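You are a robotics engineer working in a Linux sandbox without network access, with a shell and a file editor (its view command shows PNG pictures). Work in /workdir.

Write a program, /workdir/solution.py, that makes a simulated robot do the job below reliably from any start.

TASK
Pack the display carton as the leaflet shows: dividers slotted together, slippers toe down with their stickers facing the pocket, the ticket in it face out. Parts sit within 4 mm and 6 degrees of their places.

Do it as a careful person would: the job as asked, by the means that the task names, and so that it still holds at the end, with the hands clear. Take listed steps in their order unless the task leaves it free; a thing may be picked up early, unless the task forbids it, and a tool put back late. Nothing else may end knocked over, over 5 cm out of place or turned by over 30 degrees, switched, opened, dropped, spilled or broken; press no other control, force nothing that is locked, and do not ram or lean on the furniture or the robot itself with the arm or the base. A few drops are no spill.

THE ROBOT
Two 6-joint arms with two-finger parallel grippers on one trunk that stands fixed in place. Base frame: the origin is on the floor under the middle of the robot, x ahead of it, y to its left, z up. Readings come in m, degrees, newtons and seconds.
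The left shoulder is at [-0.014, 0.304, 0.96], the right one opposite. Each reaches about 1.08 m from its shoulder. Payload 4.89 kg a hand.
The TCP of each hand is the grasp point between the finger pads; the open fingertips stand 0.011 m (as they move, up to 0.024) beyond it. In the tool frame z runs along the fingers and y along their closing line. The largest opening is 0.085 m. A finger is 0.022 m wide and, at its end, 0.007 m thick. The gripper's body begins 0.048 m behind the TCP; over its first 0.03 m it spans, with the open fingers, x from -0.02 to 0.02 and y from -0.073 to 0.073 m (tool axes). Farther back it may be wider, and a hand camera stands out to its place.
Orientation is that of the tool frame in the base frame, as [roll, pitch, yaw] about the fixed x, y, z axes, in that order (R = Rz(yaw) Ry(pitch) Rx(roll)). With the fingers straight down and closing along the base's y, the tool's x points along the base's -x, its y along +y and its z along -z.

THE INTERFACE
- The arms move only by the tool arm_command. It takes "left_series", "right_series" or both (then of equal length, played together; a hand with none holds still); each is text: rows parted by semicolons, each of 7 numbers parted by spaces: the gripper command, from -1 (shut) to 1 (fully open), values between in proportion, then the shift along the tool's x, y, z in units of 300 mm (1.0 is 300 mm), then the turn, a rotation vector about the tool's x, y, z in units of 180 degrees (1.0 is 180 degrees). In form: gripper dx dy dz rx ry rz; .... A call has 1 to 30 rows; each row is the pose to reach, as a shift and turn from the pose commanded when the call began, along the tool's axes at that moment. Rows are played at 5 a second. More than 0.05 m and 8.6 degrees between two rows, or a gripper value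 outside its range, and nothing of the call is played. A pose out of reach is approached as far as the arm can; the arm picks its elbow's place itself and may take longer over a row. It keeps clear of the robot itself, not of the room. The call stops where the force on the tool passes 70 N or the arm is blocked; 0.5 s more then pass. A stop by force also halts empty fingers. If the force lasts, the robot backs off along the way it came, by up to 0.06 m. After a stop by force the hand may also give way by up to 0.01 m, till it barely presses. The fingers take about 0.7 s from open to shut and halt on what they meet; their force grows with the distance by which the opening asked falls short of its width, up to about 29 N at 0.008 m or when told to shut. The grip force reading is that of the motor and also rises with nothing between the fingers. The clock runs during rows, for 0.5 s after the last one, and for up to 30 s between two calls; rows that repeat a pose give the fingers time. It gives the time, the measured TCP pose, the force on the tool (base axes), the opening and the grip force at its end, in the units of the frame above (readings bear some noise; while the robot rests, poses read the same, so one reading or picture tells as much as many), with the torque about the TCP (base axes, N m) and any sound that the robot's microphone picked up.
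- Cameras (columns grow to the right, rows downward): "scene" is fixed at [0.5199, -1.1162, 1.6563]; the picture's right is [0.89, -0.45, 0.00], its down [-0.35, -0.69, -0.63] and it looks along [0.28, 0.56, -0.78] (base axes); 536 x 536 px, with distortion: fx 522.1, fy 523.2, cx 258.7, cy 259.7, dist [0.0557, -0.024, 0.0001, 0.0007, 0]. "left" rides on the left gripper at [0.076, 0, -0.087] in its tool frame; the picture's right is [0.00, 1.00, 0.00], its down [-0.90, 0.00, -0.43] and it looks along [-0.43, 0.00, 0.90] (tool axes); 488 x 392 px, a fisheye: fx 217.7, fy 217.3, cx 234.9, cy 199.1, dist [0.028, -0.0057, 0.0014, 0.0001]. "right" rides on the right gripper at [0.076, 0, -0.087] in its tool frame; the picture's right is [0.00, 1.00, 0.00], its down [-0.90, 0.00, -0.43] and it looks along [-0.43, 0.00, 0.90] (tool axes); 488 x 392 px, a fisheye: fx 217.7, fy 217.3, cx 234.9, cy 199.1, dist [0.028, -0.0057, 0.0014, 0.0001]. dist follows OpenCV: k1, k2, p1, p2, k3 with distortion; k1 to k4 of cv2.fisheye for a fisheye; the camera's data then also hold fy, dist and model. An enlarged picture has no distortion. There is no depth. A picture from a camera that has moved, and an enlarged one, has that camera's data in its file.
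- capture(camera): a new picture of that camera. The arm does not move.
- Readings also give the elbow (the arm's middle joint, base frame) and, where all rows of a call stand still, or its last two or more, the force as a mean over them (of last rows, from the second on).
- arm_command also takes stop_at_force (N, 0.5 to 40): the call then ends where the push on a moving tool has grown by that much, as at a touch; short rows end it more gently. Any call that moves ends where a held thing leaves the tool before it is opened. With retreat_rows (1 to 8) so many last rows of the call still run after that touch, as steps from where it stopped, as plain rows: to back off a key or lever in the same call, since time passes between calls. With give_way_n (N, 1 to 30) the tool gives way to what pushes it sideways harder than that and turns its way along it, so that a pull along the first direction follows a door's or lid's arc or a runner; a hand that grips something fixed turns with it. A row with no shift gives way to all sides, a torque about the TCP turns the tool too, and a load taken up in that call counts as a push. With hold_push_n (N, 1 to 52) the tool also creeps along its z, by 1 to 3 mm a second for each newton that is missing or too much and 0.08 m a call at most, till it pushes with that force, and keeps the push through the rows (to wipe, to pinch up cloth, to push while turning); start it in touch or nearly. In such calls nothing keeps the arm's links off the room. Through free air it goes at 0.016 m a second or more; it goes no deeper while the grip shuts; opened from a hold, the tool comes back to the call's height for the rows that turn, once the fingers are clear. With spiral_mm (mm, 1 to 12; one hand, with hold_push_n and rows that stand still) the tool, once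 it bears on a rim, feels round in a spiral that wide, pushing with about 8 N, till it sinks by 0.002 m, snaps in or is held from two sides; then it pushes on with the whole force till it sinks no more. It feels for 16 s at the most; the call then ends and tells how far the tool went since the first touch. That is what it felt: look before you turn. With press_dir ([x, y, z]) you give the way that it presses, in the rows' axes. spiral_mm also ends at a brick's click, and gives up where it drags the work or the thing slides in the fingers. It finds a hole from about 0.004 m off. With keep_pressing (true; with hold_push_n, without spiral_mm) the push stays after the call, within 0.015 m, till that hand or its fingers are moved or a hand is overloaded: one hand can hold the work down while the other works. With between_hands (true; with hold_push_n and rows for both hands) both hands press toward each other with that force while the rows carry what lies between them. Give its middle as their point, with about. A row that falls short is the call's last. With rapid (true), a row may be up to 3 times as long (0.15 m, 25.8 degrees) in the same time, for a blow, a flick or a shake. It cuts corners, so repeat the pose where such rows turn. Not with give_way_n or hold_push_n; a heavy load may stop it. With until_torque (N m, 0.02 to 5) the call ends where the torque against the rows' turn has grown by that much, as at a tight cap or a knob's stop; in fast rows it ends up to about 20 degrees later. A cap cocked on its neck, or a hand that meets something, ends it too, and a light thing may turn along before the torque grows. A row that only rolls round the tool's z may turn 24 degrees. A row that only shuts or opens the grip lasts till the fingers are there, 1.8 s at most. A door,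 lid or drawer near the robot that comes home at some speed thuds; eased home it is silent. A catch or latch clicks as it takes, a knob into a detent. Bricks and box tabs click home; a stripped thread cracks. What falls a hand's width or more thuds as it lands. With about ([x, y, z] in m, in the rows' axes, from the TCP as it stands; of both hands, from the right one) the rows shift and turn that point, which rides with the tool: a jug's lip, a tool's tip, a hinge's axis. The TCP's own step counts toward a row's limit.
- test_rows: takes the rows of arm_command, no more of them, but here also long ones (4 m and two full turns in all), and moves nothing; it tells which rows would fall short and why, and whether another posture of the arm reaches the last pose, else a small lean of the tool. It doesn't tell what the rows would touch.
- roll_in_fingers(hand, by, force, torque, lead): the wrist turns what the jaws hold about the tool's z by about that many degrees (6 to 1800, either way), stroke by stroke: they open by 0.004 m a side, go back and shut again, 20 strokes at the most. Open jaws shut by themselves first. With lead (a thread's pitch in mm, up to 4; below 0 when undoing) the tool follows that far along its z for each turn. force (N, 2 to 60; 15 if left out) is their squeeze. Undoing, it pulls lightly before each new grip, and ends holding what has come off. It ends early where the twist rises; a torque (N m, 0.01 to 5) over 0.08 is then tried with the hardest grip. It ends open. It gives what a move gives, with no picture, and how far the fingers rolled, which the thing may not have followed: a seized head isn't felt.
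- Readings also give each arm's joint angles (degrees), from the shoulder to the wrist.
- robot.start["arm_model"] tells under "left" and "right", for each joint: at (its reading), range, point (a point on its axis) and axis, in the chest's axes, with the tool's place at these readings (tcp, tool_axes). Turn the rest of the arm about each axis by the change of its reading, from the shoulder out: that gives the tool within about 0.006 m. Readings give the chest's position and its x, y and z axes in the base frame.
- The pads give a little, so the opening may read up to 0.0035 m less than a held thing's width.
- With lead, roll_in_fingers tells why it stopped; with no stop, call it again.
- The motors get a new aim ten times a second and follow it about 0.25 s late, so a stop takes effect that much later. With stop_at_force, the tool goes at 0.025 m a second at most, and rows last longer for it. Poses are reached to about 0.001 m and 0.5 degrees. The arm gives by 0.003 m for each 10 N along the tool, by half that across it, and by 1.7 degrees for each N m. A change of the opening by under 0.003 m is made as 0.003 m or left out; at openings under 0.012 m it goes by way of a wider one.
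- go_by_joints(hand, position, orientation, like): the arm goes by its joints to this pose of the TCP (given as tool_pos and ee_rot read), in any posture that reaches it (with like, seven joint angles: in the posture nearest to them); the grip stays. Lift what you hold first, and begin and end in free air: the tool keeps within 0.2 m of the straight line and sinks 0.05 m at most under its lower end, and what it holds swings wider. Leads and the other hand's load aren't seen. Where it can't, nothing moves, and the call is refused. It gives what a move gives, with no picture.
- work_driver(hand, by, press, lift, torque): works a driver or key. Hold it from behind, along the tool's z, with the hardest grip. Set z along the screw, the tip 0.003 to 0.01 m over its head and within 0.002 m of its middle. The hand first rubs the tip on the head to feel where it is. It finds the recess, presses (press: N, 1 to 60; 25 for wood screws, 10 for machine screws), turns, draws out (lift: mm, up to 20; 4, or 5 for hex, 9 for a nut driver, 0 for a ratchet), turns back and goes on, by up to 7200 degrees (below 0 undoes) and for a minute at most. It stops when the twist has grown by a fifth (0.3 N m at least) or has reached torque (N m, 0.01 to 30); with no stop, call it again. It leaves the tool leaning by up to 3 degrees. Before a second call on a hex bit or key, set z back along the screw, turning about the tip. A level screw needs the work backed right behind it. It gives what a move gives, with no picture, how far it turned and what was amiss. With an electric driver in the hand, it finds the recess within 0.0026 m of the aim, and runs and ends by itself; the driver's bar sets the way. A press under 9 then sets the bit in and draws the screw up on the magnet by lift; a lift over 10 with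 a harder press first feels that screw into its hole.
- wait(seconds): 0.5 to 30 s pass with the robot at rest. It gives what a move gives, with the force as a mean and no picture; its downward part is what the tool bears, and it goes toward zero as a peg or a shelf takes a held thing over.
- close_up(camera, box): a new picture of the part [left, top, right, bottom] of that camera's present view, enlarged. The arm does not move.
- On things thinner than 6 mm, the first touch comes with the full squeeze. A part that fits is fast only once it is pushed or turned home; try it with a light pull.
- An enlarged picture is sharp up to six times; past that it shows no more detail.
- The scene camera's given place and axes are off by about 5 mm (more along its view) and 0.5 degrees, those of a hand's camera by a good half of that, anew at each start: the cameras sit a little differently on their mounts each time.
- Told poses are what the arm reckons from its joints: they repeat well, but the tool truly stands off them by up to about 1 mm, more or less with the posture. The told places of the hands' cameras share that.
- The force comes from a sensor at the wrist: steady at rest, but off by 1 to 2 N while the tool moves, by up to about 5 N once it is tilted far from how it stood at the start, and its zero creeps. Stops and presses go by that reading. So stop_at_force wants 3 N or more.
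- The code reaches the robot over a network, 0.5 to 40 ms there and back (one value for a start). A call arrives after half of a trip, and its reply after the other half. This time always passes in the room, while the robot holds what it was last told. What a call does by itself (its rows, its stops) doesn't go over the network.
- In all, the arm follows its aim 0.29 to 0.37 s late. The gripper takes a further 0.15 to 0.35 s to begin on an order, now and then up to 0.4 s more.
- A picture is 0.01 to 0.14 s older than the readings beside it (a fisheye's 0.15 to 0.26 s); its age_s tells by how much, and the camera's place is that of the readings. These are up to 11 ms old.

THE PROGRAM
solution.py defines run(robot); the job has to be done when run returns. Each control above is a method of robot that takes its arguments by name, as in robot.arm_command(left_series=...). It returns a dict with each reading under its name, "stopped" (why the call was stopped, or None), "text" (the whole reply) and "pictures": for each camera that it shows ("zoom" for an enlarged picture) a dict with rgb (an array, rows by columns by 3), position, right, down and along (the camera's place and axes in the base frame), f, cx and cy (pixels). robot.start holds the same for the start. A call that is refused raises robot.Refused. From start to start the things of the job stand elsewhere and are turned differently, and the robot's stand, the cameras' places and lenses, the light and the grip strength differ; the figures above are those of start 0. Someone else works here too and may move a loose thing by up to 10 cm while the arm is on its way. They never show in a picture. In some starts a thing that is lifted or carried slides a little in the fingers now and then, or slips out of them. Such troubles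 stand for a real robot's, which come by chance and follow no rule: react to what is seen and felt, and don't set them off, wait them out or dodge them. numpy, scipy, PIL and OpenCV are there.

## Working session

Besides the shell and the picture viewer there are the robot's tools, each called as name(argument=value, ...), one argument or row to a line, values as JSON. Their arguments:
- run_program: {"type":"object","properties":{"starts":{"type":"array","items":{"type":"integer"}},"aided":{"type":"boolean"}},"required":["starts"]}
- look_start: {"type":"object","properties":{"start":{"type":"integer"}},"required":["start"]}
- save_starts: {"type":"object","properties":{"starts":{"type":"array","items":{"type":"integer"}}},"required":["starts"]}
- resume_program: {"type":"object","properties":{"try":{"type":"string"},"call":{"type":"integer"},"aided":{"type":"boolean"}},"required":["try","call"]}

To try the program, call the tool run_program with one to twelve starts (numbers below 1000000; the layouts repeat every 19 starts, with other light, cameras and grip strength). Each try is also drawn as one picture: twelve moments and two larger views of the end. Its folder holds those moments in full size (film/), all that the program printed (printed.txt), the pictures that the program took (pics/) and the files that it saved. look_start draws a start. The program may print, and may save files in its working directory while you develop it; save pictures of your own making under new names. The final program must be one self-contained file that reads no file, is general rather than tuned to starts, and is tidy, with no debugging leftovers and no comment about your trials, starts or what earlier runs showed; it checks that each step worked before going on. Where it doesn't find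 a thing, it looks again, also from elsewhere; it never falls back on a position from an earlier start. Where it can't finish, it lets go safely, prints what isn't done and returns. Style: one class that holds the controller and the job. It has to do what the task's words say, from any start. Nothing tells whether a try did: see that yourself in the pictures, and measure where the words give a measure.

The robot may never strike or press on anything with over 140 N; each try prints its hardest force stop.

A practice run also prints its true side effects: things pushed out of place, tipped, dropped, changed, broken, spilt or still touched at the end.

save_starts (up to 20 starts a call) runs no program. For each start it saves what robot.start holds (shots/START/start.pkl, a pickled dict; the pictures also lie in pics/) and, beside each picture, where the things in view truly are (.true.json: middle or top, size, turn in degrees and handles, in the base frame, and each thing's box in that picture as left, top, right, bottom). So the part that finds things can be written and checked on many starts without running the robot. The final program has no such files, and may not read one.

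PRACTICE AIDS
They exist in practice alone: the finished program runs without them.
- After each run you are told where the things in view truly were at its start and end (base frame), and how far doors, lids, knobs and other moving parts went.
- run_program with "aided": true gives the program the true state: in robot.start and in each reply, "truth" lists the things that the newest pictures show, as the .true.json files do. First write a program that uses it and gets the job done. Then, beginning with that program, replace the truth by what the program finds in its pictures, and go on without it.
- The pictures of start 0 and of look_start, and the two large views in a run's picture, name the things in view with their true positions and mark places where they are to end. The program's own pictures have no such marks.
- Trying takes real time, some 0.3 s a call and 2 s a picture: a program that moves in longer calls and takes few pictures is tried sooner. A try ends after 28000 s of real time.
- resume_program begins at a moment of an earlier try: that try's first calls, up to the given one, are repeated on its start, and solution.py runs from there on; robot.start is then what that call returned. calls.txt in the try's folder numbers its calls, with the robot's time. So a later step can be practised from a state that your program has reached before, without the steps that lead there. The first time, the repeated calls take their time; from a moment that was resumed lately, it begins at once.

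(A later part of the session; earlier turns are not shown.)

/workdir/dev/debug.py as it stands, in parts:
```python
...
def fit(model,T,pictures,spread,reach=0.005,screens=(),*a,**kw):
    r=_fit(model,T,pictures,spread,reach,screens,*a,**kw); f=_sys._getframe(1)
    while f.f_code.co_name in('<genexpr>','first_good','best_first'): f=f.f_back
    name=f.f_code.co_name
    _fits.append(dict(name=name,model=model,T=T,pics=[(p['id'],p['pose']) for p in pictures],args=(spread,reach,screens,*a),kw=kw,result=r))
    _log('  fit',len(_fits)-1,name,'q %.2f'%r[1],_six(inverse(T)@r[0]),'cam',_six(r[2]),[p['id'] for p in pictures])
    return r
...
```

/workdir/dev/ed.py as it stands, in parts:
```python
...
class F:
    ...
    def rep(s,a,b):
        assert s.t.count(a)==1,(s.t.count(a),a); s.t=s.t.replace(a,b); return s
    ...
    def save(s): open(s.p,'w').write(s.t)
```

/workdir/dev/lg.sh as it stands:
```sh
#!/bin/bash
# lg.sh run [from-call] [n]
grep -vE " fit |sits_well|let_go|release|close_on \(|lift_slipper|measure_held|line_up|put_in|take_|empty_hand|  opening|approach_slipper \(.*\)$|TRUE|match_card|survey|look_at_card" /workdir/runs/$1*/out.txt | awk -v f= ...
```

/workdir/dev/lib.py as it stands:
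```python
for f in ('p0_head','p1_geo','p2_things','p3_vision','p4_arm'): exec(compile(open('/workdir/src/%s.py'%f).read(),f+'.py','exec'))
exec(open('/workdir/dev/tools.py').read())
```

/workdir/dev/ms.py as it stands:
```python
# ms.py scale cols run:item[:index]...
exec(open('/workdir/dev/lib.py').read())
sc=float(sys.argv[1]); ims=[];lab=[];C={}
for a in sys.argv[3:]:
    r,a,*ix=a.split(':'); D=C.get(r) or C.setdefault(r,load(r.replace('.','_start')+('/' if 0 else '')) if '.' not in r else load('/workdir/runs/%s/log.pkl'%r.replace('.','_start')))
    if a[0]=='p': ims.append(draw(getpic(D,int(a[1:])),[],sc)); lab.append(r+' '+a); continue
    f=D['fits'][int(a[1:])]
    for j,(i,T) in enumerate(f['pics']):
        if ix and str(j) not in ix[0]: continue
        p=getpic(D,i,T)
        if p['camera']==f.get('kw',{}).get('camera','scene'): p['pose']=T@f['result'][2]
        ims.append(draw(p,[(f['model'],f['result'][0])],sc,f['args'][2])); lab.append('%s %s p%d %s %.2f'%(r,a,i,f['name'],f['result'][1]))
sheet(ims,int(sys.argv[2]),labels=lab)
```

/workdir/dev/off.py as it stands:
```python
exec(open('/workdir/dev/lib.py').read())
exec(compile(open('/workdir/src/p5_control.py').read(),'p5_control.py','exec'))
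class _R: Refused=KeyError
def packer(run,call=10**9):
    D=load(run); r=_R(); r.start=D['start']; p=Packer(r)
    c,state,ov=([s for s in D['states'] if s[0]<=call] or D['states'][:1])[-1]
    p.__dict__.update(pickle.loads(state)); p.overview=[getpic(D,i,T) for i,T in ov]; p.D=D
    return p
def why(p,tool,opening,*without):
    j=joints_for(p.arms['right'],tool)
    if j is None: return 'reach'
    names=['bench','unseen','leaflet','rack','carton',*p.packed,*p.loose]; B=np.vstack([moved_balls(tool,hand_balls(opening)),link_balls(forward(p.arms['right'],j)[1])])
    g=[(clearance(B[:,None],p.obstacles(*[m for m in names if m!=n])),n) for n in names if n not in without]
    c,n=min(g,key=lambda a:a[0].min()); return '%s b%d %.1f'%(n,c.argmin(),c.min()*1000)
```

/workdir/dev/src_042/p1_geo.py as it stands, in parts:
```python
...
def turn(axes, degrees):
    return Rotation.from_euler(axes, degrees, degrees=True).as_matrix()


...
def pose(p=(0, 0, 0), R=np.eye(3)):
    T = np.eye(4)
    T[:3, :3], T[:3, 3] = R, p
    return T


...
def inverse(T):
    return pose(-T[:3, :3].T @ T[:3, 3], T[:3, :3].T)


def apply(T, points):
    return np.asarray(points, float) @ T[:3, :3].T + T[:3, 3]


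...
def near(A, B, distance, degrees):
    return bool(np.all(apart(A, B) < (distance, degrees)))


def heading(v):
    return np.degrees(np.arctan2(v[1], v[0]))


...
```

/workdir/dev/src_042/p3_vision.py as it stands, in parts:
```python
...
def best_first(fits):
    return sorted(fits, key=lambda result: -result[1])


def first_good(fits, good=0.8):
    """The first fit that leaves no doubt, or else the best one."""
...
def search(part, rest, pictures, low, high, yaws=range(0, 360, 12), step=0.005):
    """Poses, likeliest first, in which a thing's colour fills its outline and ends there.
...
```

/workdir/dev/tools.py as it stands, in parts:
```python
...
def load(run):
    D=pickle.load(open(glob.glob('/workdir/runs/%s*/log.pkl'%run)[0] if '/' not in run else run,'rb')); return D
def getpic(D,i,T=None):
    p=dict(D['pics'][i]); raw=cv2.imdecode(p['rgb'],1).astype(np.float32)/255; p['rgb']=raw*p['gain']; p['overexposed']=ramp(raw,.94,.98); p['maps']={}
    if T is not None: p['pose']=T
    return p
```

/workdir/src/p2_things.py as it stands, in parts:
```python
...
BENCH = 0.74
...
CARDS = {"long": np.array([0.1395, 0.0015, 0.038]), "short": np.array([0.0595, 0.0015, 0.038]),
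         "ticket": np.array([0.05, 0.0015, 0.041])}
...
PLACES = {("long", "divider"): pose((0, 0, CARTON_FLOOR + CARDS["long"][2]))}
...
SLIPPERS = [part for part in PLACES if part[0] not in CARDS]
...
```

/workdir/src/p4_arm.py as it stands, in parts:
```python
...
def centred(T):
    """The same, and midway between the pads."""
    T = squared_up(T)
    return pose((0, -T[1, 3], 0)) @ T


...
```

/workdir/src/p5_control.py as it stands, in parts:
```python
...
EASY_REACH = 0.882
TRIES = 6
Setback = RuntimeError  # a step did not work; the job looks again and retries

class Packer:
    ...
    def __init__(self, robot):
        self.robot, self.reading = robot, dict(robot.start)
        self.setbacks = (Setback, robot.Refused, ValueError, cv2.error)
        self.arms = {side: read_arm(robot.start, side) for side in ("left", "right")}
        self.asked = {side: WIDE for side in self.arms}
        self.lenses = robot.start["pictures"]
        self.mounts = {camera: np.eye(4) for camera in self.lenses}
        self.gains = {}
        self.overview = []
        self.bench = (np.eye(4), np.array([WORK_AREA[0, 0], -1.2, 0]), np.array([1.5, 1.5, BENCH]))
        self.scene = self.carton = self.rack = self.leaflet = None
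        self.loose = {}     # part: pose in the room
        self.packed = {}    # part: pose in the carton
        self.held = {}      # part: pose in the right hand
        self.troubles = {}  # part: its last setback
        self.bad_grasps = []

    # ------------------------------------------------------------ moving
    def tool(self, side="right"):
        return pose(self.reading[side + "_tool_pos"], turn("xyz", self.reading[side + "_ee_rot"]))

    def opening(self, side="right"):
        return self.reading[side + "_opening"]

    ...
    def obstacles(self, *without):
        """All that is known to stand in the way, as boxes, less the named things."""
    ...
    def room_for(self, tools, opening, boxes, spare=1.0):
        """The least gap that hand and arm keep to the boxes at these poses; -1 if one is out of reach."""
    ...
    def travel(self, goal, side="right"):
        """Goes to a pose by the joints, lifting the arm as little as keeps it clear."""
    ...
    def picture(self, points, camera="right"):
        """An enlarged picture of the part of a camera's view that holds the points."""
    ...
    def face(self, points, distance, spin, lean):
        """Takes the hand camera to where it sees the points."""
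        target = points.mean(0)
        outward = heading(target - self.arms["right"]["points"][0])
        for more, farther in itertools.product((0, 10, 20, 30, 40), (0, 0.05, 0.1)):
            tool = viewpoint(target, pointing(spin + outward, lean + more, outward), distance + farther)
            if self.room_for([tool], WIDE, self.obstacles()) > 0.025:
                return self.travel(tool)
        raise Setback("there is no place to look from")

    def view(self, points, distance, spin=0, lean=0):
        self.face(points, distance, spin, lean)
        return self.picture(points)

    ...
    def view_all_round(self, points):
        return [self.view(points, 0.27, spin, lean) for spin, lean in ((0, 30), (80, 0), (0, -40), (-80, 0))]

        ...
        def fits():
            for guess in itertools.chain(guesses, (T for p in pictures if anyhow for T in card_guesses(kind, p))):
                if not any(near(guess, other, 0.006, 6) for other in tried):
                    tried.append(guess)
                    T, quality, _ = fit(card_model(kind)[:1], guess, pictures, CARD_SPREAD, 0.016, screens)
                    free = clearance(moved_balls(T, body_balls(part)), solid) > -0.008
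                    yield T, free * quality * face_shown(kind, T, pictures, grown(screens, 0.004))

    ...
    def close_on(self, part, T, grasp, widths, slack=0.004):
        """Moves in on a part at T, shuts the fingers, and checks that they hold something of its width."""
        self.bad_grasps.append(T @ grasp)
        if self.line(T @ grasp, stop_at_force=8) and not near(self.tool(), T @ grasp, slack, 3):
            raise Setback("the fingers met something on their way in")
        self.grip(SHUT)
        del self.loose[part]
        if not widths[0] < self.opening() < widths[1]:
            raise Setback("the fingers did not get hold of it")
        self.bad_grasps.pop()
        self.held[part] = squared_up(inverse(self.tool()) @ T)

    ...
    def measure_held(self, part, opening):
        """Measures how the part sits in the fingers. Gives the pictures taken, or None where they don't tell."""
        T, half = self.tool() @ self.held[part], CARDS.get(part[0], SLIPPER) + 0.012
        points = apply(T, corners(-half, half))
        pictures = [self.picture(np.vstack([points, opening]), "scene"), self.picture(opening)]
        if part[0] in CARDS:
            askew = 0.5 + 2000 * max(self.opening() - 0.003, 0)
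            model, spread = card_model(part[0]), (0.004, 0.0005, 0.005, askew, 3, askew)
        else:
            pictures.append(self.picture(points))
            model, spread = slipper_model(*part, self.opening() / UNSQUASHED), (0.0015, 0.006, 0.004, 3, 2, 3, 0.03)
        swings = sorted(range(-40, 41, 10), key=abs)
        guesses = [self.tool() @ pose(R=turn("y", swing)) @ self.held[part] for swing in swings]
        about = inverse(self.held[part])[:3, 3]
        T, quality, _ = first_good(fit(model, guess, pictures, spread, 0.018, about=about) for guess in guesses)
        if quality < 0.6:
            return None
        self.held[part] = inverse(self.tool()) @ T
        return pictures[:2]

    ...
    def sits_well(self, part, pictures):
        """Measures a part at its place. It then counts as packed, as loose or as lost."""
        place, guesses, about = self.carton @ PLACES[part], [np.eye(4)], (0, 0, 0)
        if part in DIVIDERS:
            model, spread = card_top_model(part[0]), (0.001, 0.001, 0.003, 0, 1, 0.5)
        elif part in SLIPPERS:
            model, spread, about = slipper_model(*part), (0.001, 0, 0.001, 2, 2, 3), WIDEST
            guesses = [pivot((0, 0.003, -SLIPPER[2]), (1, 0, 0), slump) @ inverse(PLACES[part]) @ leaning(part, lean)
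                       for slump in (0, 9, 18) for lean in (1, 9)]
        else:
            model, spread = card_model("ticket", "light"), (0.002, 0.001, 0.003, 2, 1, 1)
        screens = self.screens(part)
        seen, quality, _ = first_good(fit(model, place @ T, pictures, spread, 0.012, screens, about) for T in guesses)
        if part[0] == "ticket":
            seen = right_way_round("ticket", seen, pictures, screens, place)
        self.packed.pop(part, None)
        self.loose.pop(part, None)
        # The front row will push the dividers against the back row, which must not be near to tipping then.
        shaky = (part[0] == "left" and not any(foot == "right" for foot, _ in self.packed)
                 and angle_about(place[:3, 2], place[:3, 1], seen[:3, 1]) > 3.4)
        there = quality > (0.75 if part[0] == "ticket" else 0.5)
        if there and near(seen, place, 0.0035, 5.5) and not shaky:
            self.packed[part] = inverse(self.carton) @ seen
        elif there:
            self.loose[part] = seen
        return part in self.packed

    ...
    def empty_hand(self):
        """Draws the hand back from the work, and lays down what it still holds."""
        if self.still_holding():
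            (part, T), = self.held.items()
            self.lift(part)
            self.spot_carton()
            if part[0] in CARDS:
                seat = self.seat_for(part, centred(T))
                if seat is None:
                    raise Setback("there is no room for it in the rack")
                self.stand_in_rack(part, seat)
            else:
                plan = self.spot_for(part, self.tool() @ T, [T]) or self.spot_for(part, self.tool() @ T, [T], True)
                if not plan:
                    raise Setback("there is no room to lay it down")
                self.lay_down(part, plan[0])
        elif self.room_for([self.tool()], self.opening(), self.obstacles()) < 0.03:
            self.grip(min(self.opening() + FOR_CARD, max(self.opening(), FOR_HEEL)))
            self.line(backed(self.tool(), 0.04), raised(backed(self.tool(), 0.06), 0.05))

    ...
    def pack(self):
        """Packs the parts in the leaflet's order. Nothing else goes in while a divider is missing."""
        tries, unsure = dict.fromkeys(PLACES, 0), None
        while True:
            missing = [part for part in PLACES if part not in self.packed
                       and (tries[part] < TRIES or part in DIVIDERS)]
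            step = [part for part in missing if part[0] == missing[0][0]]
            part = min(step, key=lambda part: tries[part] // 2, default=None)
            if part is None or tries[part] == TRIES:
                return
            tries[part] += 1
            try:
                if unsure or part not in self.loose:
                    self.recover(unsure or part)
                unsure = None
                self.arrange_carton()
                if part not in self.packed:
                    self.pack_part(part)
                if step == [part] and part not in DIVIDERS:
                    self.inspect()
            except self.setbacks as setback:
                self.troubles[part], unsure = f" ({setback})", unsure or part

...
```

View /workdir/runs/044_start59/film.png

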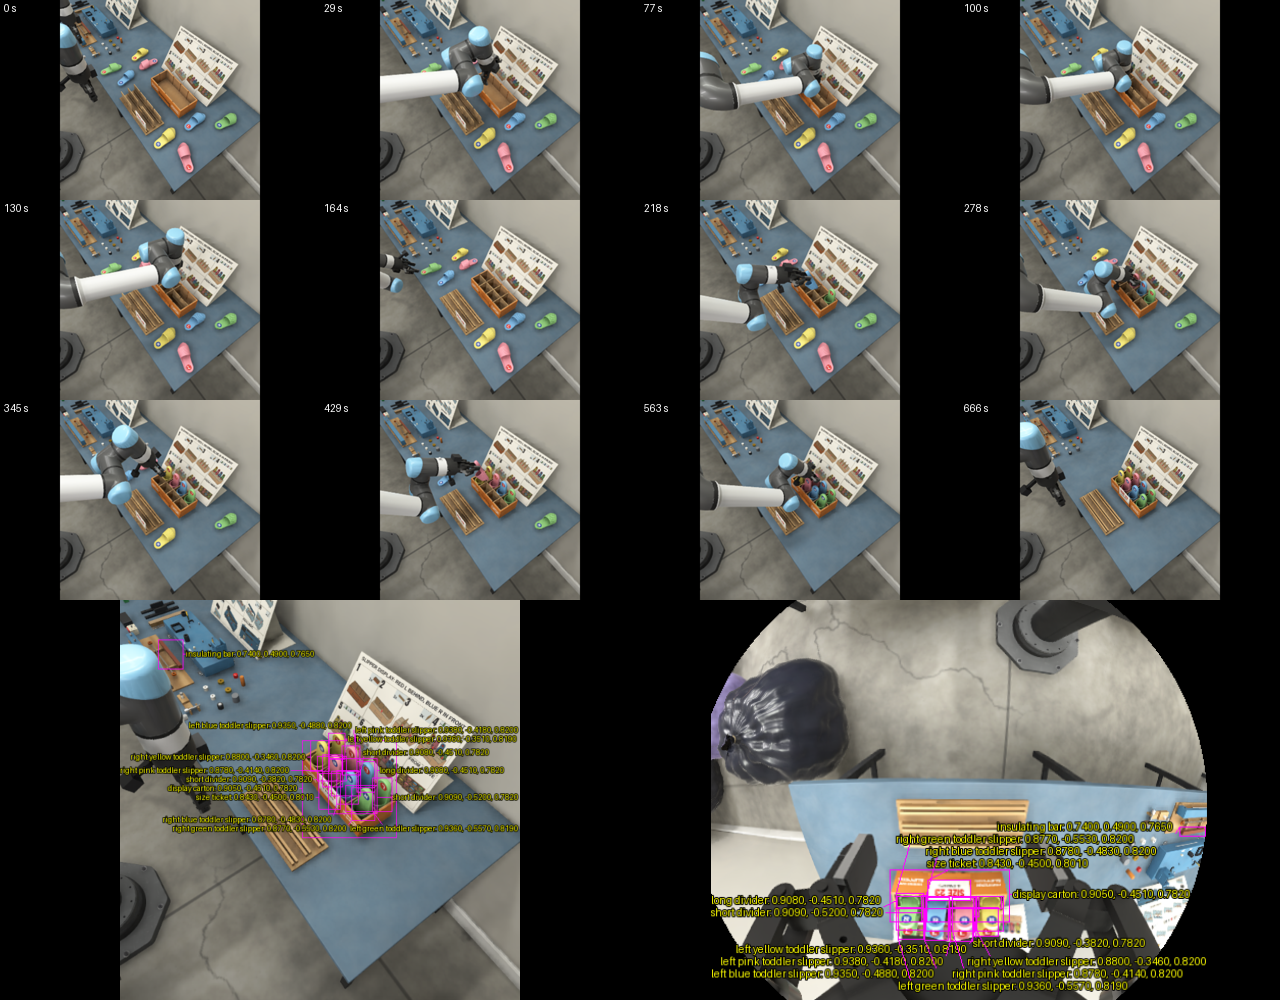

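```bash
cd /workdir; cat > dev/fin.py <<'E'
# fin.py prefixes: last measurement against truth
exec(open('/workdir/dev/lib.py').read())
import re
np.set_printoptions(precision=1)
def true_offsets(tr):
    c=[t for t in tr if 'carton' in t['name']][0]; ds=np.array([t['centre'] for t in tr if 'short' in t['name']]); ds=ds[np.argsort(-ds[:,1])]
    lg=[t for t in tr if 'long' in t['name']][0]
    yaw=np.clip(np.mean([c['yaw'],lg['yaw'],heading(ds[2]-ds[0])]),c['yaw']-.5,c['yaw']+.5); R=turn('z',yaw)
    o=np.array(c['centre'])+R@(0,.004,0); o=o+np.clip((np.vstack([ds,lg['centre']]).mean(0)-o)/2,-.0004,.0004); o[2]=BENCH
    return {p:((np.array(t['centre'])-o)@R-PLACES[p][:3,3])*1000 for p in SLIPPERS for t in tr if t['name'].startswith(' '.join(p))}
if __name__=='__main__':
  A={};bad=[]
  for pre in sys.argv[1:]:
    for d in sorted(glob.glob('/workdir/runs/%s*'%pre)):
        if 'is packed' not in open(d+'/printed.txt').read(): continue
        t=true_offsets(load(d+'/log.pkl')['truth'][-1][2]); last={}
        for l in open(d+'/out.txt'):
            m=re.search(r"PLACED \('(\w+)', '([\w ]+)'\) \[(.*)\]",l)
            if m: last[m[1],m[2]]=np.array(m[3].split(),float)
        for p in SLIPPERS:
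            A.setdefault(p,[]).append(np.r_[t[p][:2],last[p][:2],last[p][3:]])
            if np.linalg.norm(t[p])>3.3: bad.append('%s %s%s true %s seen %s'%(d[-11:],p[0][0],p[1][0],t[p],last[p]))
  for p,v in A.items(): v=np.array(v); e=v[:,2:4]-v[:,:2]; print(p[0][0],p[1][0],'true',v[:,:2].mean(0),v[:,:2].std(0),'err',e.mean(0),e.std(0),'rot',v[:,4:].mean(0),v[:,4:].std(0))
  print(*bad,sep='\n'); print(np.percentile([np.linalg.norm(x[:2]) for v in A.values() for x in v],[50,75,90,95,99,100]),sum(map(len,A.values())))
E
python3 dev/fin.py 036 037 044 | sed -E 's/ +/ /g'
```

```text
l g true [ 1.9 -1.4] [0.5 0.7] err [0.4 0.6] [0.3 0.5] rot [-0.1 -0.9 0.4] [0.3 0.7 0.5]
l b true [ 0.9 -1.1] [1.6 0.8] err [0.2 0.6] [0.4 0.4] rot [-0.2 -2.2 0.1] [0.3 1.8 0.6]
l p true [ 1.2 -1. ] [1.3 1.1] err [0. 0.5] [0.5 0.4] rot [-0.2 -2. 0.3] [0.2 1.4 0.6]
l y true [ 1.2 -1.2] [1.4 1.1] err [-0.2 0.5] [0.5 0.6] rot [-0.1 -2.3 0.4] [0.3 1.6 0.5]
r y true [-1.5 -0.4] [0.5 1. ] err [0.3 0. ] [0.4 0.4] rot [-0.3 1.1 -0.1] [0.3 0.5 0.5]
r p true [-1.8 -1. ] [0.7 0.7] err [0.3 0.4] [0.3 0.4] rot [-0.1 1.4 0.2] [0.2 0.9 0.4]
r b true [-2. -0.9] [0.7 0.8] err [0.5 0.3] [0.5 0.3] rot [-0.2 1.3 0.3] [0.3 1. 0.6]
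r g true [-1.6 -0.9] [0.7 0.9] err [1. 0.5] [0.5 0.6] rot [-0.3 2. 0. ] [0.2 0.7 0.6]
037_start46 ly true [ 1.2 -3. 0.5] seen [ 1.4 -2.3 -0. 0.4 -1.9 -0.1]
037_start47 lg true [ 2.5 -3.3 -0.5] seen [ 3. -1.7 0. 0.2 0.1 0.5]
037_start47 lb true [ 3.2 -0.8 -0.5] seen [ 3.4 -0.6 0. -0.3 0.5 -0.1]
037_start51 lp true [ 3.5 -1.3 -0.5] seen [ 3.3 -1.1 -0. -0.1 1.1 0. ]
037_start52 lg true [ 2.3 -2.5 0.5] seen [ 2.2 -1.1 0. -0. -1.1 0.2]
044_start43 ly true [3.3 1.2 0.5] seen [ 2.2 0.6 0. -0.5 -0.5 -0. ]
044_start55 lg true [ 2.8 -1.7 -0.5] seen [ 2.6 -1. -0. 0.4 0.4 -0.3]
044_start55 rp true [-3.6 -0.6 -0.5] seen [-3.1 -0.9 -0. -0.2 -1. -0. ]
044_start55 rb true [-2.7 -1.8 0.5] seen [-2.6 -1.6 0. -0.4 -0.2 1.3]
044_start57 rb true [-3.6 -1.2 -0.5] seen [-2.2 -1.2 -0. 0.1 -0.5 0.3]
044_start58 lb true [-1.5 -3.1 0.5] seen [-1.3 -1.7 -0.1 -0.6 -5.1 -0.6]
044_start58 lp true [ 3.2 -2.8 -0.5] seen [ 2.7 -1.9 0. 0.3 0.4 -0.6]
044_start58 rg true [-2.9 -2.3 0.5] seen [-1.8 -1.5 -0. -0.2 1.1 -0.1]
044_start59 ly true [ 3.2 -2.9 -0.5] seen [ 2.6 -2. -0. 0.7 0.3 2.1]
[2.1 2.6 3.3 3.6 4.2 4.3] 136
```

```bash
cd /workdir; grep -hE "PLACED \('(long|short|ticket)" runs/03[67]*/out.txt runs/044*/out.txt | python3 -c "
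import sys,re,numpy as np
np.set_printoptions(precision=1,suppress=True)
A={}
for l in sys.stdin:
    m=re.search(r\"PLACED \('(\w+)', .*\) \[(.*)\]\",l)
    if 'NOTE' not in l: A.setdefault(m[1],[]).append(np.array(m[2].split(),float))
for k,v in A.items(): v=np.array(v); print(k,v.mean(0),v.std(0),np.sort(np.linalg.norm(v[:,:3],axis=1))[-4:])"; dev/lg.sh 044_start65 58 75 | awk '{split($2,a,"c"); if (a[2]<=200) print}' | grep -v "n1 \[" | cut -c1-150
```

```text
long [-0.1  0.1 -0.1  0.   0.   0. ] [0.1 0.2 0.5 0.  0.  0.1] [0.7 0.9 0.9 1. ]
short [ 0.  -0.1 -0.1 -0.   0.   0.1] [0.2 0.2 0.3 0.1 0.  0.2] [0.7 0.8 0.8 0.8]
ticket [ 0.1  0.2  0.7 -0.1  0.  -0. ] [0.6 0.3 0.5 0.2 0.1 0.2] [1.5 1.6 1.6 2.4]

 112 c58 touch row 1 (right hand): the force on the tool changed by as muc [0.5, -0.5, 0.7] 0.0026
 118 c63 HELD f162 q0.85 w2.6 [ 1.3 -0.2 0.4 -0. -0.8 -0.1]
 122 c67 touch row 1 (right hand): the force on the tool changed by as muc [0.4, -0.2, 0.0] 0.0026
 124 c68 touch row 1 (right hand): the force on the tool changed by as muc [0.3, -0.1, 0.0] 0.0026
 125 c69 touch row 1 (right hand): the force on the tool changed by as muc [0.4, 0.5, 0.5] 0.0026
 129 c71 recover sd1
 132 c73 spot_carton
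 132 c74 stand_in_rack sd1
 136 c77 HELD f165 q0.82 w2.6 [ 2.5 -0.5 1.8 -0.1 -2.6 -0. ]
 140 c80 touch row 1 (right hand): the force on the tool changed by as muc [0.0, 0.1, 1.3] 0.0026
 142 c81 touch row 1 (right hand): the force on the tool changed by as muc [0.0, 0.2, 1.7] 0.0026
 143 c82 touch row 1 (right hand): the force on the tool changed by as muc [0.0, 0.5, 1.5] 0.0026
 145 c84 touch row 1 (right hand): the force on the tool changed by as muc [0.0, 0.2, 0.7] 0.0026
 146 c85 touch row 1 (right hand): the force on the tool changed by as muc [0.0, 0.4, 0.8] 0.0026
 147 c86 touch row 1 (right hand): the force on the tool changed by as muc [-0.2, 0.2, 0.8] 0.0026
 150 c88 touch row 1 (right hand): the force on the tool changed by as muc [-0.1, -0.3, 1.7] 0.0026
 151 c89 touch row 1 (right hand): the force on the tool changed by as muc [0.0, -0.4, 1.3] 0.0026
 152 c90 touch row 1 (right hand): the force on the tool changed by as muc [0.1, -0.3, 1.5] 0.0026
 154 c92 touch row 1 (right hand): the force on the tool changed by as muc [-0.1, 0.2, 1.5] 0.0026
 156 c93 touch row 1 (right hand): the force on the tool changed by as muc [-0.2, 0.5, 1.3] 0.0026
 157 c94 touch row 1 (right hand): the force on the tool changed by as muc [0.0, 0.2, 1.5] 0.0026
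 159 c96 touch row 1 (right hand): the force on the tool changed by as muc [-0.2, -0.3, 1.5] 0.0026
 161 c97 touch row 1 (right hand): the force on the tool changed by as muc [-0.6, -0.1, 1.4] 0.0026
 162 c98 touch row 1 (right hand): the force on the tool changed by as muc [-0.2, -0.3, 1.6] 0.0026
 164 c100 touch row 1 (right hand): the force on the tool changed by as muc [0.0, 0.2, 1.4] 0.0026
 165 c101 touch row 1 (right hand): the force on the tool changed by as muc [-0.1, 0.1, 1.8] 0.0026
 166 c102 touch row 1 (right hand): the force on the tool changed by as muc [0.1, 0.1, 1.4] 0.0026
 169 c104 MOVED short divider [0.743, -0.393, 0.786] -90.0 -> [0.719, -0.544, 0.79] -90.0 42 [0.761, 0.82]
 180 c110 inspect
 183 c114 find_cards_again
 196 c122 CARD short f168 q0.59/0.11 n1 none
 196 c122 CARD ticket f171 q0.51/0.08 n1 none
 196 c122 CARD short f237 q0.84/1.00 n104 [ 75. -24. 50.] up [-0.01, -0.69, 0.72] err 0.9
 221 c130 CARD short f276 q0.77/1.00 n25 [ 75. -25. 53.] up [-0.01, -0.7, 0.72] err 3.1
 221 c130 CARD ticket f391 q0.79/1.00 n98 [140. 316. 54.] up [0.94, -0.28, 0.2] err 369.3
 241 c134 recover sd1
 250 c140 inspect
 253 c144 find_cards_again
 266 c152 CARD ticket f404 q0.81/1.00 n1 none
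 266 c152 CARD ticket f490 q0.97/1.00 n101 none
 266 c152 CARD ticket f589 q0.86/1.00 n84 [-175. -94. 137.] up [0.13, 0.59, 0.79] err 271.9
 302 c160 CARD ticket f590 q0.33/0.52 n15 none
 302 c160 cpu find_cards_again 24
 302 c160 find_slippers
 302 c160 cpu recover 26
 302 c160 arrange_carton
 302 c160 pack_part sd2
 319 c167 HELD f613 q0.85 w2.6 [ 0.8 -1.4 2.4 -0.5 0.2 -0.1]
 323 c171 touch row 5 (right hand): the force on the tool changed by as muc [0.0, 0.3, 0.7] 0.0026
 332 c175 PLACED sd2 [-0.1 -0.1 -0.2 0. -0. -0.3] 
 332 c175 arrange_carton
 332 c175 pack_part sd3
 346 c182 HELD f617 q0.93 w2.6 [ 1.3 1.1 0.7 -0.1 -0.2 -0.3]
 350 c186 touch row 5 (right hand): the force on the tool changed by as muc [-0.1, 0.4, 1.0] 0.0026
 358 c190 PLACED sd3 [-0.2 -0.1 -0.3 -0. 0. 0.1] 
 358 c190 arrange_carton
 358 c190 pack_part sd1
 363 c192 MOVED size ticket [0.694, -0.547, 0.789] -90.0 -> [0.7, -0.547, 0.789] -90.0 3 [0.748, 0.83]
 363 c192 MOVED short divider [0.94, -0.468, 0.782] -3.0 -> [0.725, -0.544, 0.793] -90.0 31 [0.76, 0.827]
 368 c193 recover sd1
 368 c194 MOVED short divider [0.94, -0.468, 0.782] -3.0 -> [0.733, -0.544, 0.794] -90.0 16 [0.757, 0.831]
 368 c194 STOP row 6 (right hand): the force on the tool passed its limit [-12.8, 0.1, 9.5] 0.0855
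 370 c194 recover sd1
 370 c195 MOVED size ticket [0.704, -0.55, 0.789] -90.0 -> [0.694, -0.55, 0.789] -90.0 6 [0.748, 0.83]
 379 c200 inspect sd1
```

```bash
cd /workdir; dev/lg.sh 044_start65 18 22 | cut -c1-130; python3 dev/ms.py 0.75 4 044.65:f162 044.65:f165; cat > dev/t.py <<'E'
exec(open('/workdir/dev/off.py').read())
D=load('044_start65')
for k,f in enumerate(D['fits'][:170]):
    if f['name']=='measure_held':
        T=f['result'][0]; P=D['pics'][f['pics'][0][0]]; t=min(P['truth'],key=lambda t:np.linalg.norm(T[:3,3]-t['centre']))
        print(k,t['name'][:5],'%.2f'%f['result'][1],(T[:3,3]-t['centre'])*1000,t['yaw'],t['tilt'],'%.1f'%heading(T[:3,0]),T[:3,2],P['tool'][:3,2])
E
python3 dev/t.py
```

```text
 37 c19 calibrate scene (0, 0, 0, 0, 0, 0) 0.035 (0.006, 0.006, 0.006, 0.5, 0.5, 0.5)
 37 c19 find_slippers
 37 c19 cpu find_slippers 16
 37 c19 cpu set_up 24
 37 c19 arrange_carton
 37 c19 pack_part ld
 67 c26 HELD f154 q0.94 w2.6 [ 1.3 0.3 0.6 -0.3 -0.1 -0.2]
 71 c30 touch row 6 (right hand): the force on the tool changed by as muc [0.6, -0.1, 0.9] 0.0026
 79 c34 PLACED ld [-0. 0.1 -0.3 0. 0.1 -0. ] 
 79 c34 arrange_carton
 79 c34 pack_part sd1
 92 c41 HELD f158 q0.84 w2.6 [ 1.1 -1.6 1.9 -0.3 0.3 0.1]
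 97 c45 touch row 1 (right hand): the force on the tool changed by as muc [0.0, -0.3, 1.2] 0.0026
 98 c46 touch row 1 (right hand): the force on the tool changed by as muc [-0.1, 0.0, 0.9] 0.0026
 99 c47 touch row 1 (right hand): the force on the tool changed by as muc [-0.5, -0.4, 1.3] 0.0026
 105 c52 HELD f160 q0.80 w2.6 [-0.9 -0.2 0.6 0.1 -0.2 -0.3]
 109 c56 touch row 1 (right hand): the force on the tool changed by as muc [-0.3, -0.2, 1.4] 0.0026
 111 c57 touch row 1 (right hand): the force on the tool changed by as muc [0.3, -0.5, 1.1] 0.0026
 112 c58 touch row 1 (right hand): the force on the tool changed by as muc [0.5, -0.5, 0.7] 0.0026
 118 c63 HELD f162 q0.85 w2.6 [ 1.3 -0.2 0.4 -0. -0.8 -0.1]
 122 c67 touch row 1 (right hand): the force on the tool changed by as muc [0.4, -0.2, 0.0] 0.0026

154 long  0.94 [0.74 0.41 0.95] -94.0 18 -93.7 [0.01 0.31 0.95] [-0.   -0.31 -0.95]
158 short 0.84 [-0.93  0.04  2.39] -3.0 25 -2.8 [-0.29  0.31  0.91] [ 0.3  -0.3  -0.91]
160 short 0.80 [-0.75 -0.5   3.18] -3.0 18 -3.2 [-0.01  0.31  0.95] [ 0.01 -0.3  -0.95]
162 short 0.85 [-1.05 -0.44  3.15] -2.0 26 -2.6 [-0.31  0.31  0.9 ] [ 0.3 -0.3 -0.9]
165 short 0.82 [-1.56 -0.68  4.09] -83.0 27 -83.1 [0.29 0.36 0.89] [-0.29 -0.31 -0.91]
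```

View /workdir/dev/a.png

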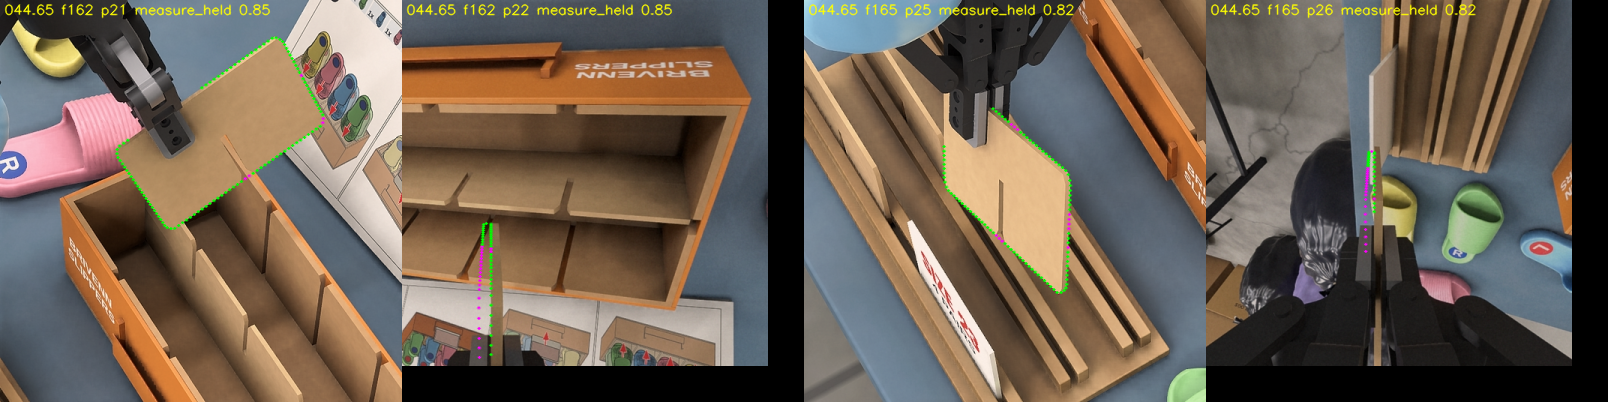

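```bash
cd /workdir; cat > dev/t.py <<'E'
exec(open('/workdir/dev/off.py').read())
from multiprocessing import Pool
def go(d):
    D=load(d+'/log.pkl'); out=[]; seen=set()
    for k,f in enumerate(D['fits']):
        if f['name']=='measure_held' and len(f['pics'])==2 and f['result'][1]>.6 and f['pics'][0][0] not in seen and len(out)<5:
            seen.add(f['pics'][0][0]); P=[getpic(D,i,X) for i,X in f['pics']]; tool=P[1]['tool']; T=f['result'][0]
            y=lambda T:-apply(inverse(T),apply(tool,(0,0,.012)))[1]*np.sign(T[:3,1]@tool[:3,1])*1000
            C=centred(inverse(tool)@T)
            R=[fit(f['model'],tool@pose((0,a,0))@C,P,f['args'][0],0.006,about=inverse(C)[:3,3]) for a in (-.0014,0,.0014)]
            b=best_first(R)[0]
            out.append('%.1f/%.0f'%(y(T),f['result'][1]*100)+('>%.1f/%.0f'%(y(b[0]),b[1]*100) if abs(y(T)-y(b[0]))>.4 else ''))
    return d[-11:]+' '+' '.join(out)
with Pool(8) as P: print(*P.map(go,sorted(glob.glob('/workdir/runs/037*')+glob.glob('/workdir/runs/044*'))),sep='\n')
E
python3 dev/t.py
```

```text
037_start42 0.4/90 0.2/96 0.2/97 0.3/93 0.8/95
037_start43 -0.5/93 -0.1/94 -0.0/92
037_start44 -0.5/93 0.4/94 0.5/95 0.9/98
037_start45 -0.0/87 -0.3/97 -0.4/95 -0.5/97 0.5/98
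037_start46 -0.8/87 -0.1/98 -0.3/98 -0.0/97 -0.8/95
037_start47 0.3/87 -0.2/98 -0.4/97 -0.3/93 0.1/98
037_start48 0.2/88 0.3/96 0.6/98 0.4/95 0.6/98
037_start50 0.0/94 -0.5/98 -0.3/94 -0.5/93 -0.6/94
037_start51 -0.4/94>0.1/89 -0.1/97 -0.1/95 -0.3/97 0.4/99
037_start52 0.0/89 0.3/91 0.1/97 0.3/98 0.6/99
044_start43 -0.7/89 -0.3/96 -0.0/94 -0.4/95 -0.6/99
044_start55 0.5/97 -0.3/95 -0.0/99 -0.0/99 0.5/98
044_start56 -0.1/93 -0.6/99 -0.6/97 -0.6/97 0.0/99
044_start57 -0.2/88 0.5/99 0.6/93 0.6/92 0.1/98
044_start58 0.3/89 0.6/95 0.9/98 0.8/98 -0.4/97
044_start59 0.5/90 -0.3/97 0.2/97 0.3/96 0.4/98
044_start60 0.3/89 0.7/97 0.6/97 0.3/98 0.4/97
044_start65 0.3/94 -1.8/84>1.1/94 -1.8/80>0.9/97 -2.0/85>0.9/94 -2.5/82>0.5/91
```

```bash
cd /workdir/dev; cat > e.py <<'E'
from ed import F
f=F('src/p5_control.py')
f.rep('''        T, quality, _ = first_good(fit(model, guess, pictures, spread, 0.018, about=about) for guess in guesses)
        if quality < 0.6:
''','''        fits = [first_good(fit(model, guess, pictures, spread, 0.018, about=about) for guess in guesses)]
        if part[0] in CARDS:  # seen edge on, one face may have been taken for the other
            fits += [fit(model, fits[0][0] @ pose((0, aside, 0)), pictures, spread, 0.006, about=about)
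                     for aside in (-0.003, 0.003)]
        T, quality, _ = max(fits, key=lambda result: result[1] + 0.04 * (result is fits[0]))
        if quality < 0.6:
''')
f.rep('''        """Takes the hand camera to where it sees the points."""''','''        """Takes the hand camera to where it sees the points, and tells whether there is such a place."""''')
f.rep('''                return self.travel(tool)
        raise Setback("there is no place to look from")
''','''                self.travel(tool)
                return True
        return False
''')
f.rep('''        self.face(points, distance, spin, lean)
        return self.picture(points)''','''        if not self.face(points, distance, spin, lean):
            raise Setback("there is no place to look from")
        return self.picture(points)''')
f.rep('''        return [self.view(points, 0.27, spin, lean) for spin, lean in ((0, 30), (80, 0), (0, -40), (-80, 0))]''',
'''        return [self.picture(points) for spin, lean in ((0, 30), (80, 0), (0, -40), (-80, 0))
                if self.face(points, 0.27, spin, lean)]''')
f.rep('''        del self.loose[part]
        if not widths[0] < self.opening() < widths[1]:
            raise Setback("the fingers did not get hold of it")
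        self.bad_grasps.pop()
''','''        if not widths[0] < self.opening() < widths[1]:
            raise Setback("the fingers did not get hold of it")
        del self.loose[part], self.bad_grasps[-1]
''')
f.rep('''        elif self.room_for([self.tool()], self.opening(), self.obstacles()) < 0.03:''','''        elif self.tool()[2, 3] < BENCH + 0.15 or self.room_for([self.tool()], self.opening(), self.obstacles()) < 0.03:''')
f.rep('''        self.troubles = {}  # part: its last setback
''','''        self.troubles = {}  # part: its last setback
        self.tries = dict.fromkeys(PLACES, 0)
''')
f.rep('''        tries, unsure = dict.fromkeys(PLACES, 0), None''','''        tries, unsure = self.tries, None''')
f.rep('''        if there and near(seen, place, 0.0035, 5.5) and not shaky:''','''        fussy = self.tries[part] < TRIES - 3
        if there and (near(seen, place, *WELL_PLACED) and not shaky if fussy else near(seen, place, *PLACED)):''')
f.rep('TRIES = 6\n','WELL_PLACED, PLACED = (0.0029, 5.0), (0.0035, 5.6)\nTRIES = 7\n')
f.save()
E
python3 e.py; cd ..; dev/lg.sh 044_start58 108 22 | cut -c1-200; grep -c . runs/044_start58/out.txt; for r in runs/044*; do grep -c "set_straight" $r/out.txt; done | xargs
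```

```text
 234 c115 MOVED left blue [0.938, -0.447, 0.82] 101.0 -> [0.94, -0.455, 0.819] 101.0 90 [0.742, 0.896]
 242 c119 PLACED lb [ 3.7 -1.6 -0. 1.2 1.5 -1.5] NOTE bad q 0.88 f194
 242 c119 inspect lb
 244 c123 PLACED lg [ 1.1 -0.1 -0. -0.4 -2. 0. ] | lb [ 3.6 -2.3 -0. 0.4 1.7 -1.7] NOTE bad q 0.87 f197
 244 c123 arrange_carton
 244 c123 pack_part lb
 244 c123 set_straight lb
 260 c131 MOVED left blue [0.942, -0.444, 0.821] 102.0 -> [0.944, -0.451, 0.821] 102.0 84 [0.742, 0.901]
 268 c135 PLACED lb [-0.3 4.5 -0.2 -4.4 -4.9 -0.8] NOTE bad q 0.83 f199
 268 c135 inspect lb
 271 c139 PLACED lg [ 1.1 -0.3 -0. -0.3 -1.8 -0.2] | lb [ 0.4 3.8 -0.3 -5.7 -4.9 -0.6] NOTE bad q 0.94 f202
 271 c139 arrange_carton
 271 c139 pack_part lp
 271 c139 approach_slipper lp 0.058
 302 c154 MOVED left pink [0.925, -0.378, 0.82] 101.0 -> [0.927, -0.386, 0.82] 102.0 90 [0.744, 0.895]
 309 c158 PLACED lp [ 1.9 -1.3 -0. 0.8 -1. -0.7] 
 309 c158 arrange_carton
 309 c158 pack_part ly
 309 c158 relay_slipper ly
 309 c158 open_grasps ly 0.01
 309 c158 spot_for ly

675
1 1 0 1 3 3 0 0
```

```bash
cd /workdir/dev; cat > e.py <<'E'
from ed import F
f=F('src/p5_control.py')
f.rep('''        fussy = self.tries[part] < TRIES - 3
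''','''        fussy = self.tries[part] < TRIES - 3 and ("ticket", "card") not in self.packed
''').save()
E
python3 e.py; cd ..; ./build.sh dev/debug.py; awk 'length>120{print FILENAME":"FNR}' src/*.py
```

```text
1875 solution.py
```

run_program(
  starts=[65],
  aided=true,
)

```text
start 65: the program ran to its end; ended at 589 s after 298 calls; force stops 0; side effects: none; picture: runs/045_start65/film.png
truly, at the start (base frame, m): display carton middle [0.935, -0.472, 0.782], turned -93.0 degrees; long divider middle [0.788, -0.47, 0.786], turned -90.0 degrees; size ticket middle [0.698, -0.547, 0.789], turned -90.0 degrees; short divider middle [0.743, -0.393, 0.786], turned -90.0 degrees; short divider middle [0.743, -0.547, 0.786], turned -90.0 degrees; short divider middle [0.698, -0.393, 0.786], turned -90.0 degrees; left yellow toddler slipper middle [0.988, -0.096, 0.766], turned 179.0 degrees; right yellow toddler slipper middle [0.709, -0.728, 0.766], turned 7.0 degrees; left pink toddler slipper middle [0.772, -0.872, 0.766], turned -79.0 degrees; right pink toddler slipper middle [0.941, -0.238, 0.766], turned -101.0 degrees; left blue toddler slipper middle [0.945, -0.73, 0.766], turned -109.0 degrees; right blue toddler slipper middle [0.745, -0.244, 0.766], turned -102.0 degrees; left green toddler slipper middle [0.751, -0.084, 0.766], turned -6.0 degrees; right green toddler slipper middle [0.807, -0.713, 0.766], turned -3.0 degrees; hinge pin middle [0.729, 0.11, 0.757], turned -90.0 degrees; cartridge fuse middle [0.725, 0.184, 0.759], turned -90.0 degrees
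truly, at the end (base frame, m): display carton middle [0.933, -0.47, 0.782], turned -92.0 degrees; long divider middle [0.937, -0.47, 0.782], turned -92.0 degrees; size ticket middle [0.871, -0.467, 0.801], turned -93.0 degrees; short divider middle [0.937, -0.469, 0.782], turned -3.0 degrees; short divider middle [0.94, -0.4, 0.782], turned -3.0 degrees; short divider middle [0.935, -0.538, 0.782], turned -2.0 degrees; left yellow toddler slipper middle [0.969, -0.368, 0.82], turned 87.0 degrees; right yellow toddler slipper middle [0.912, -0.363, 0.82], turned 86.0 degrees; left pink toddler slipper middle [0.965, -0.437, 0.82], turned 87.0 degrees; right pink toddler slipper middle [0.911, -0.433, 0.82], turned 88.0 degrees; left blue toddler slipper middle [0.966, -0.505, 0.82], turned 87.0 degrees; right blue toddler slipper middle [0.906, -0.501, 0.82], turned 86.0 degrees; left green toddler slipper middle [0.959, -0.576, 0.82], turned 88.0 degrees; right green toddler slipper middle [0.903, -0.57, 0.82], turned 86.0 degrees
The carton is packed.
```

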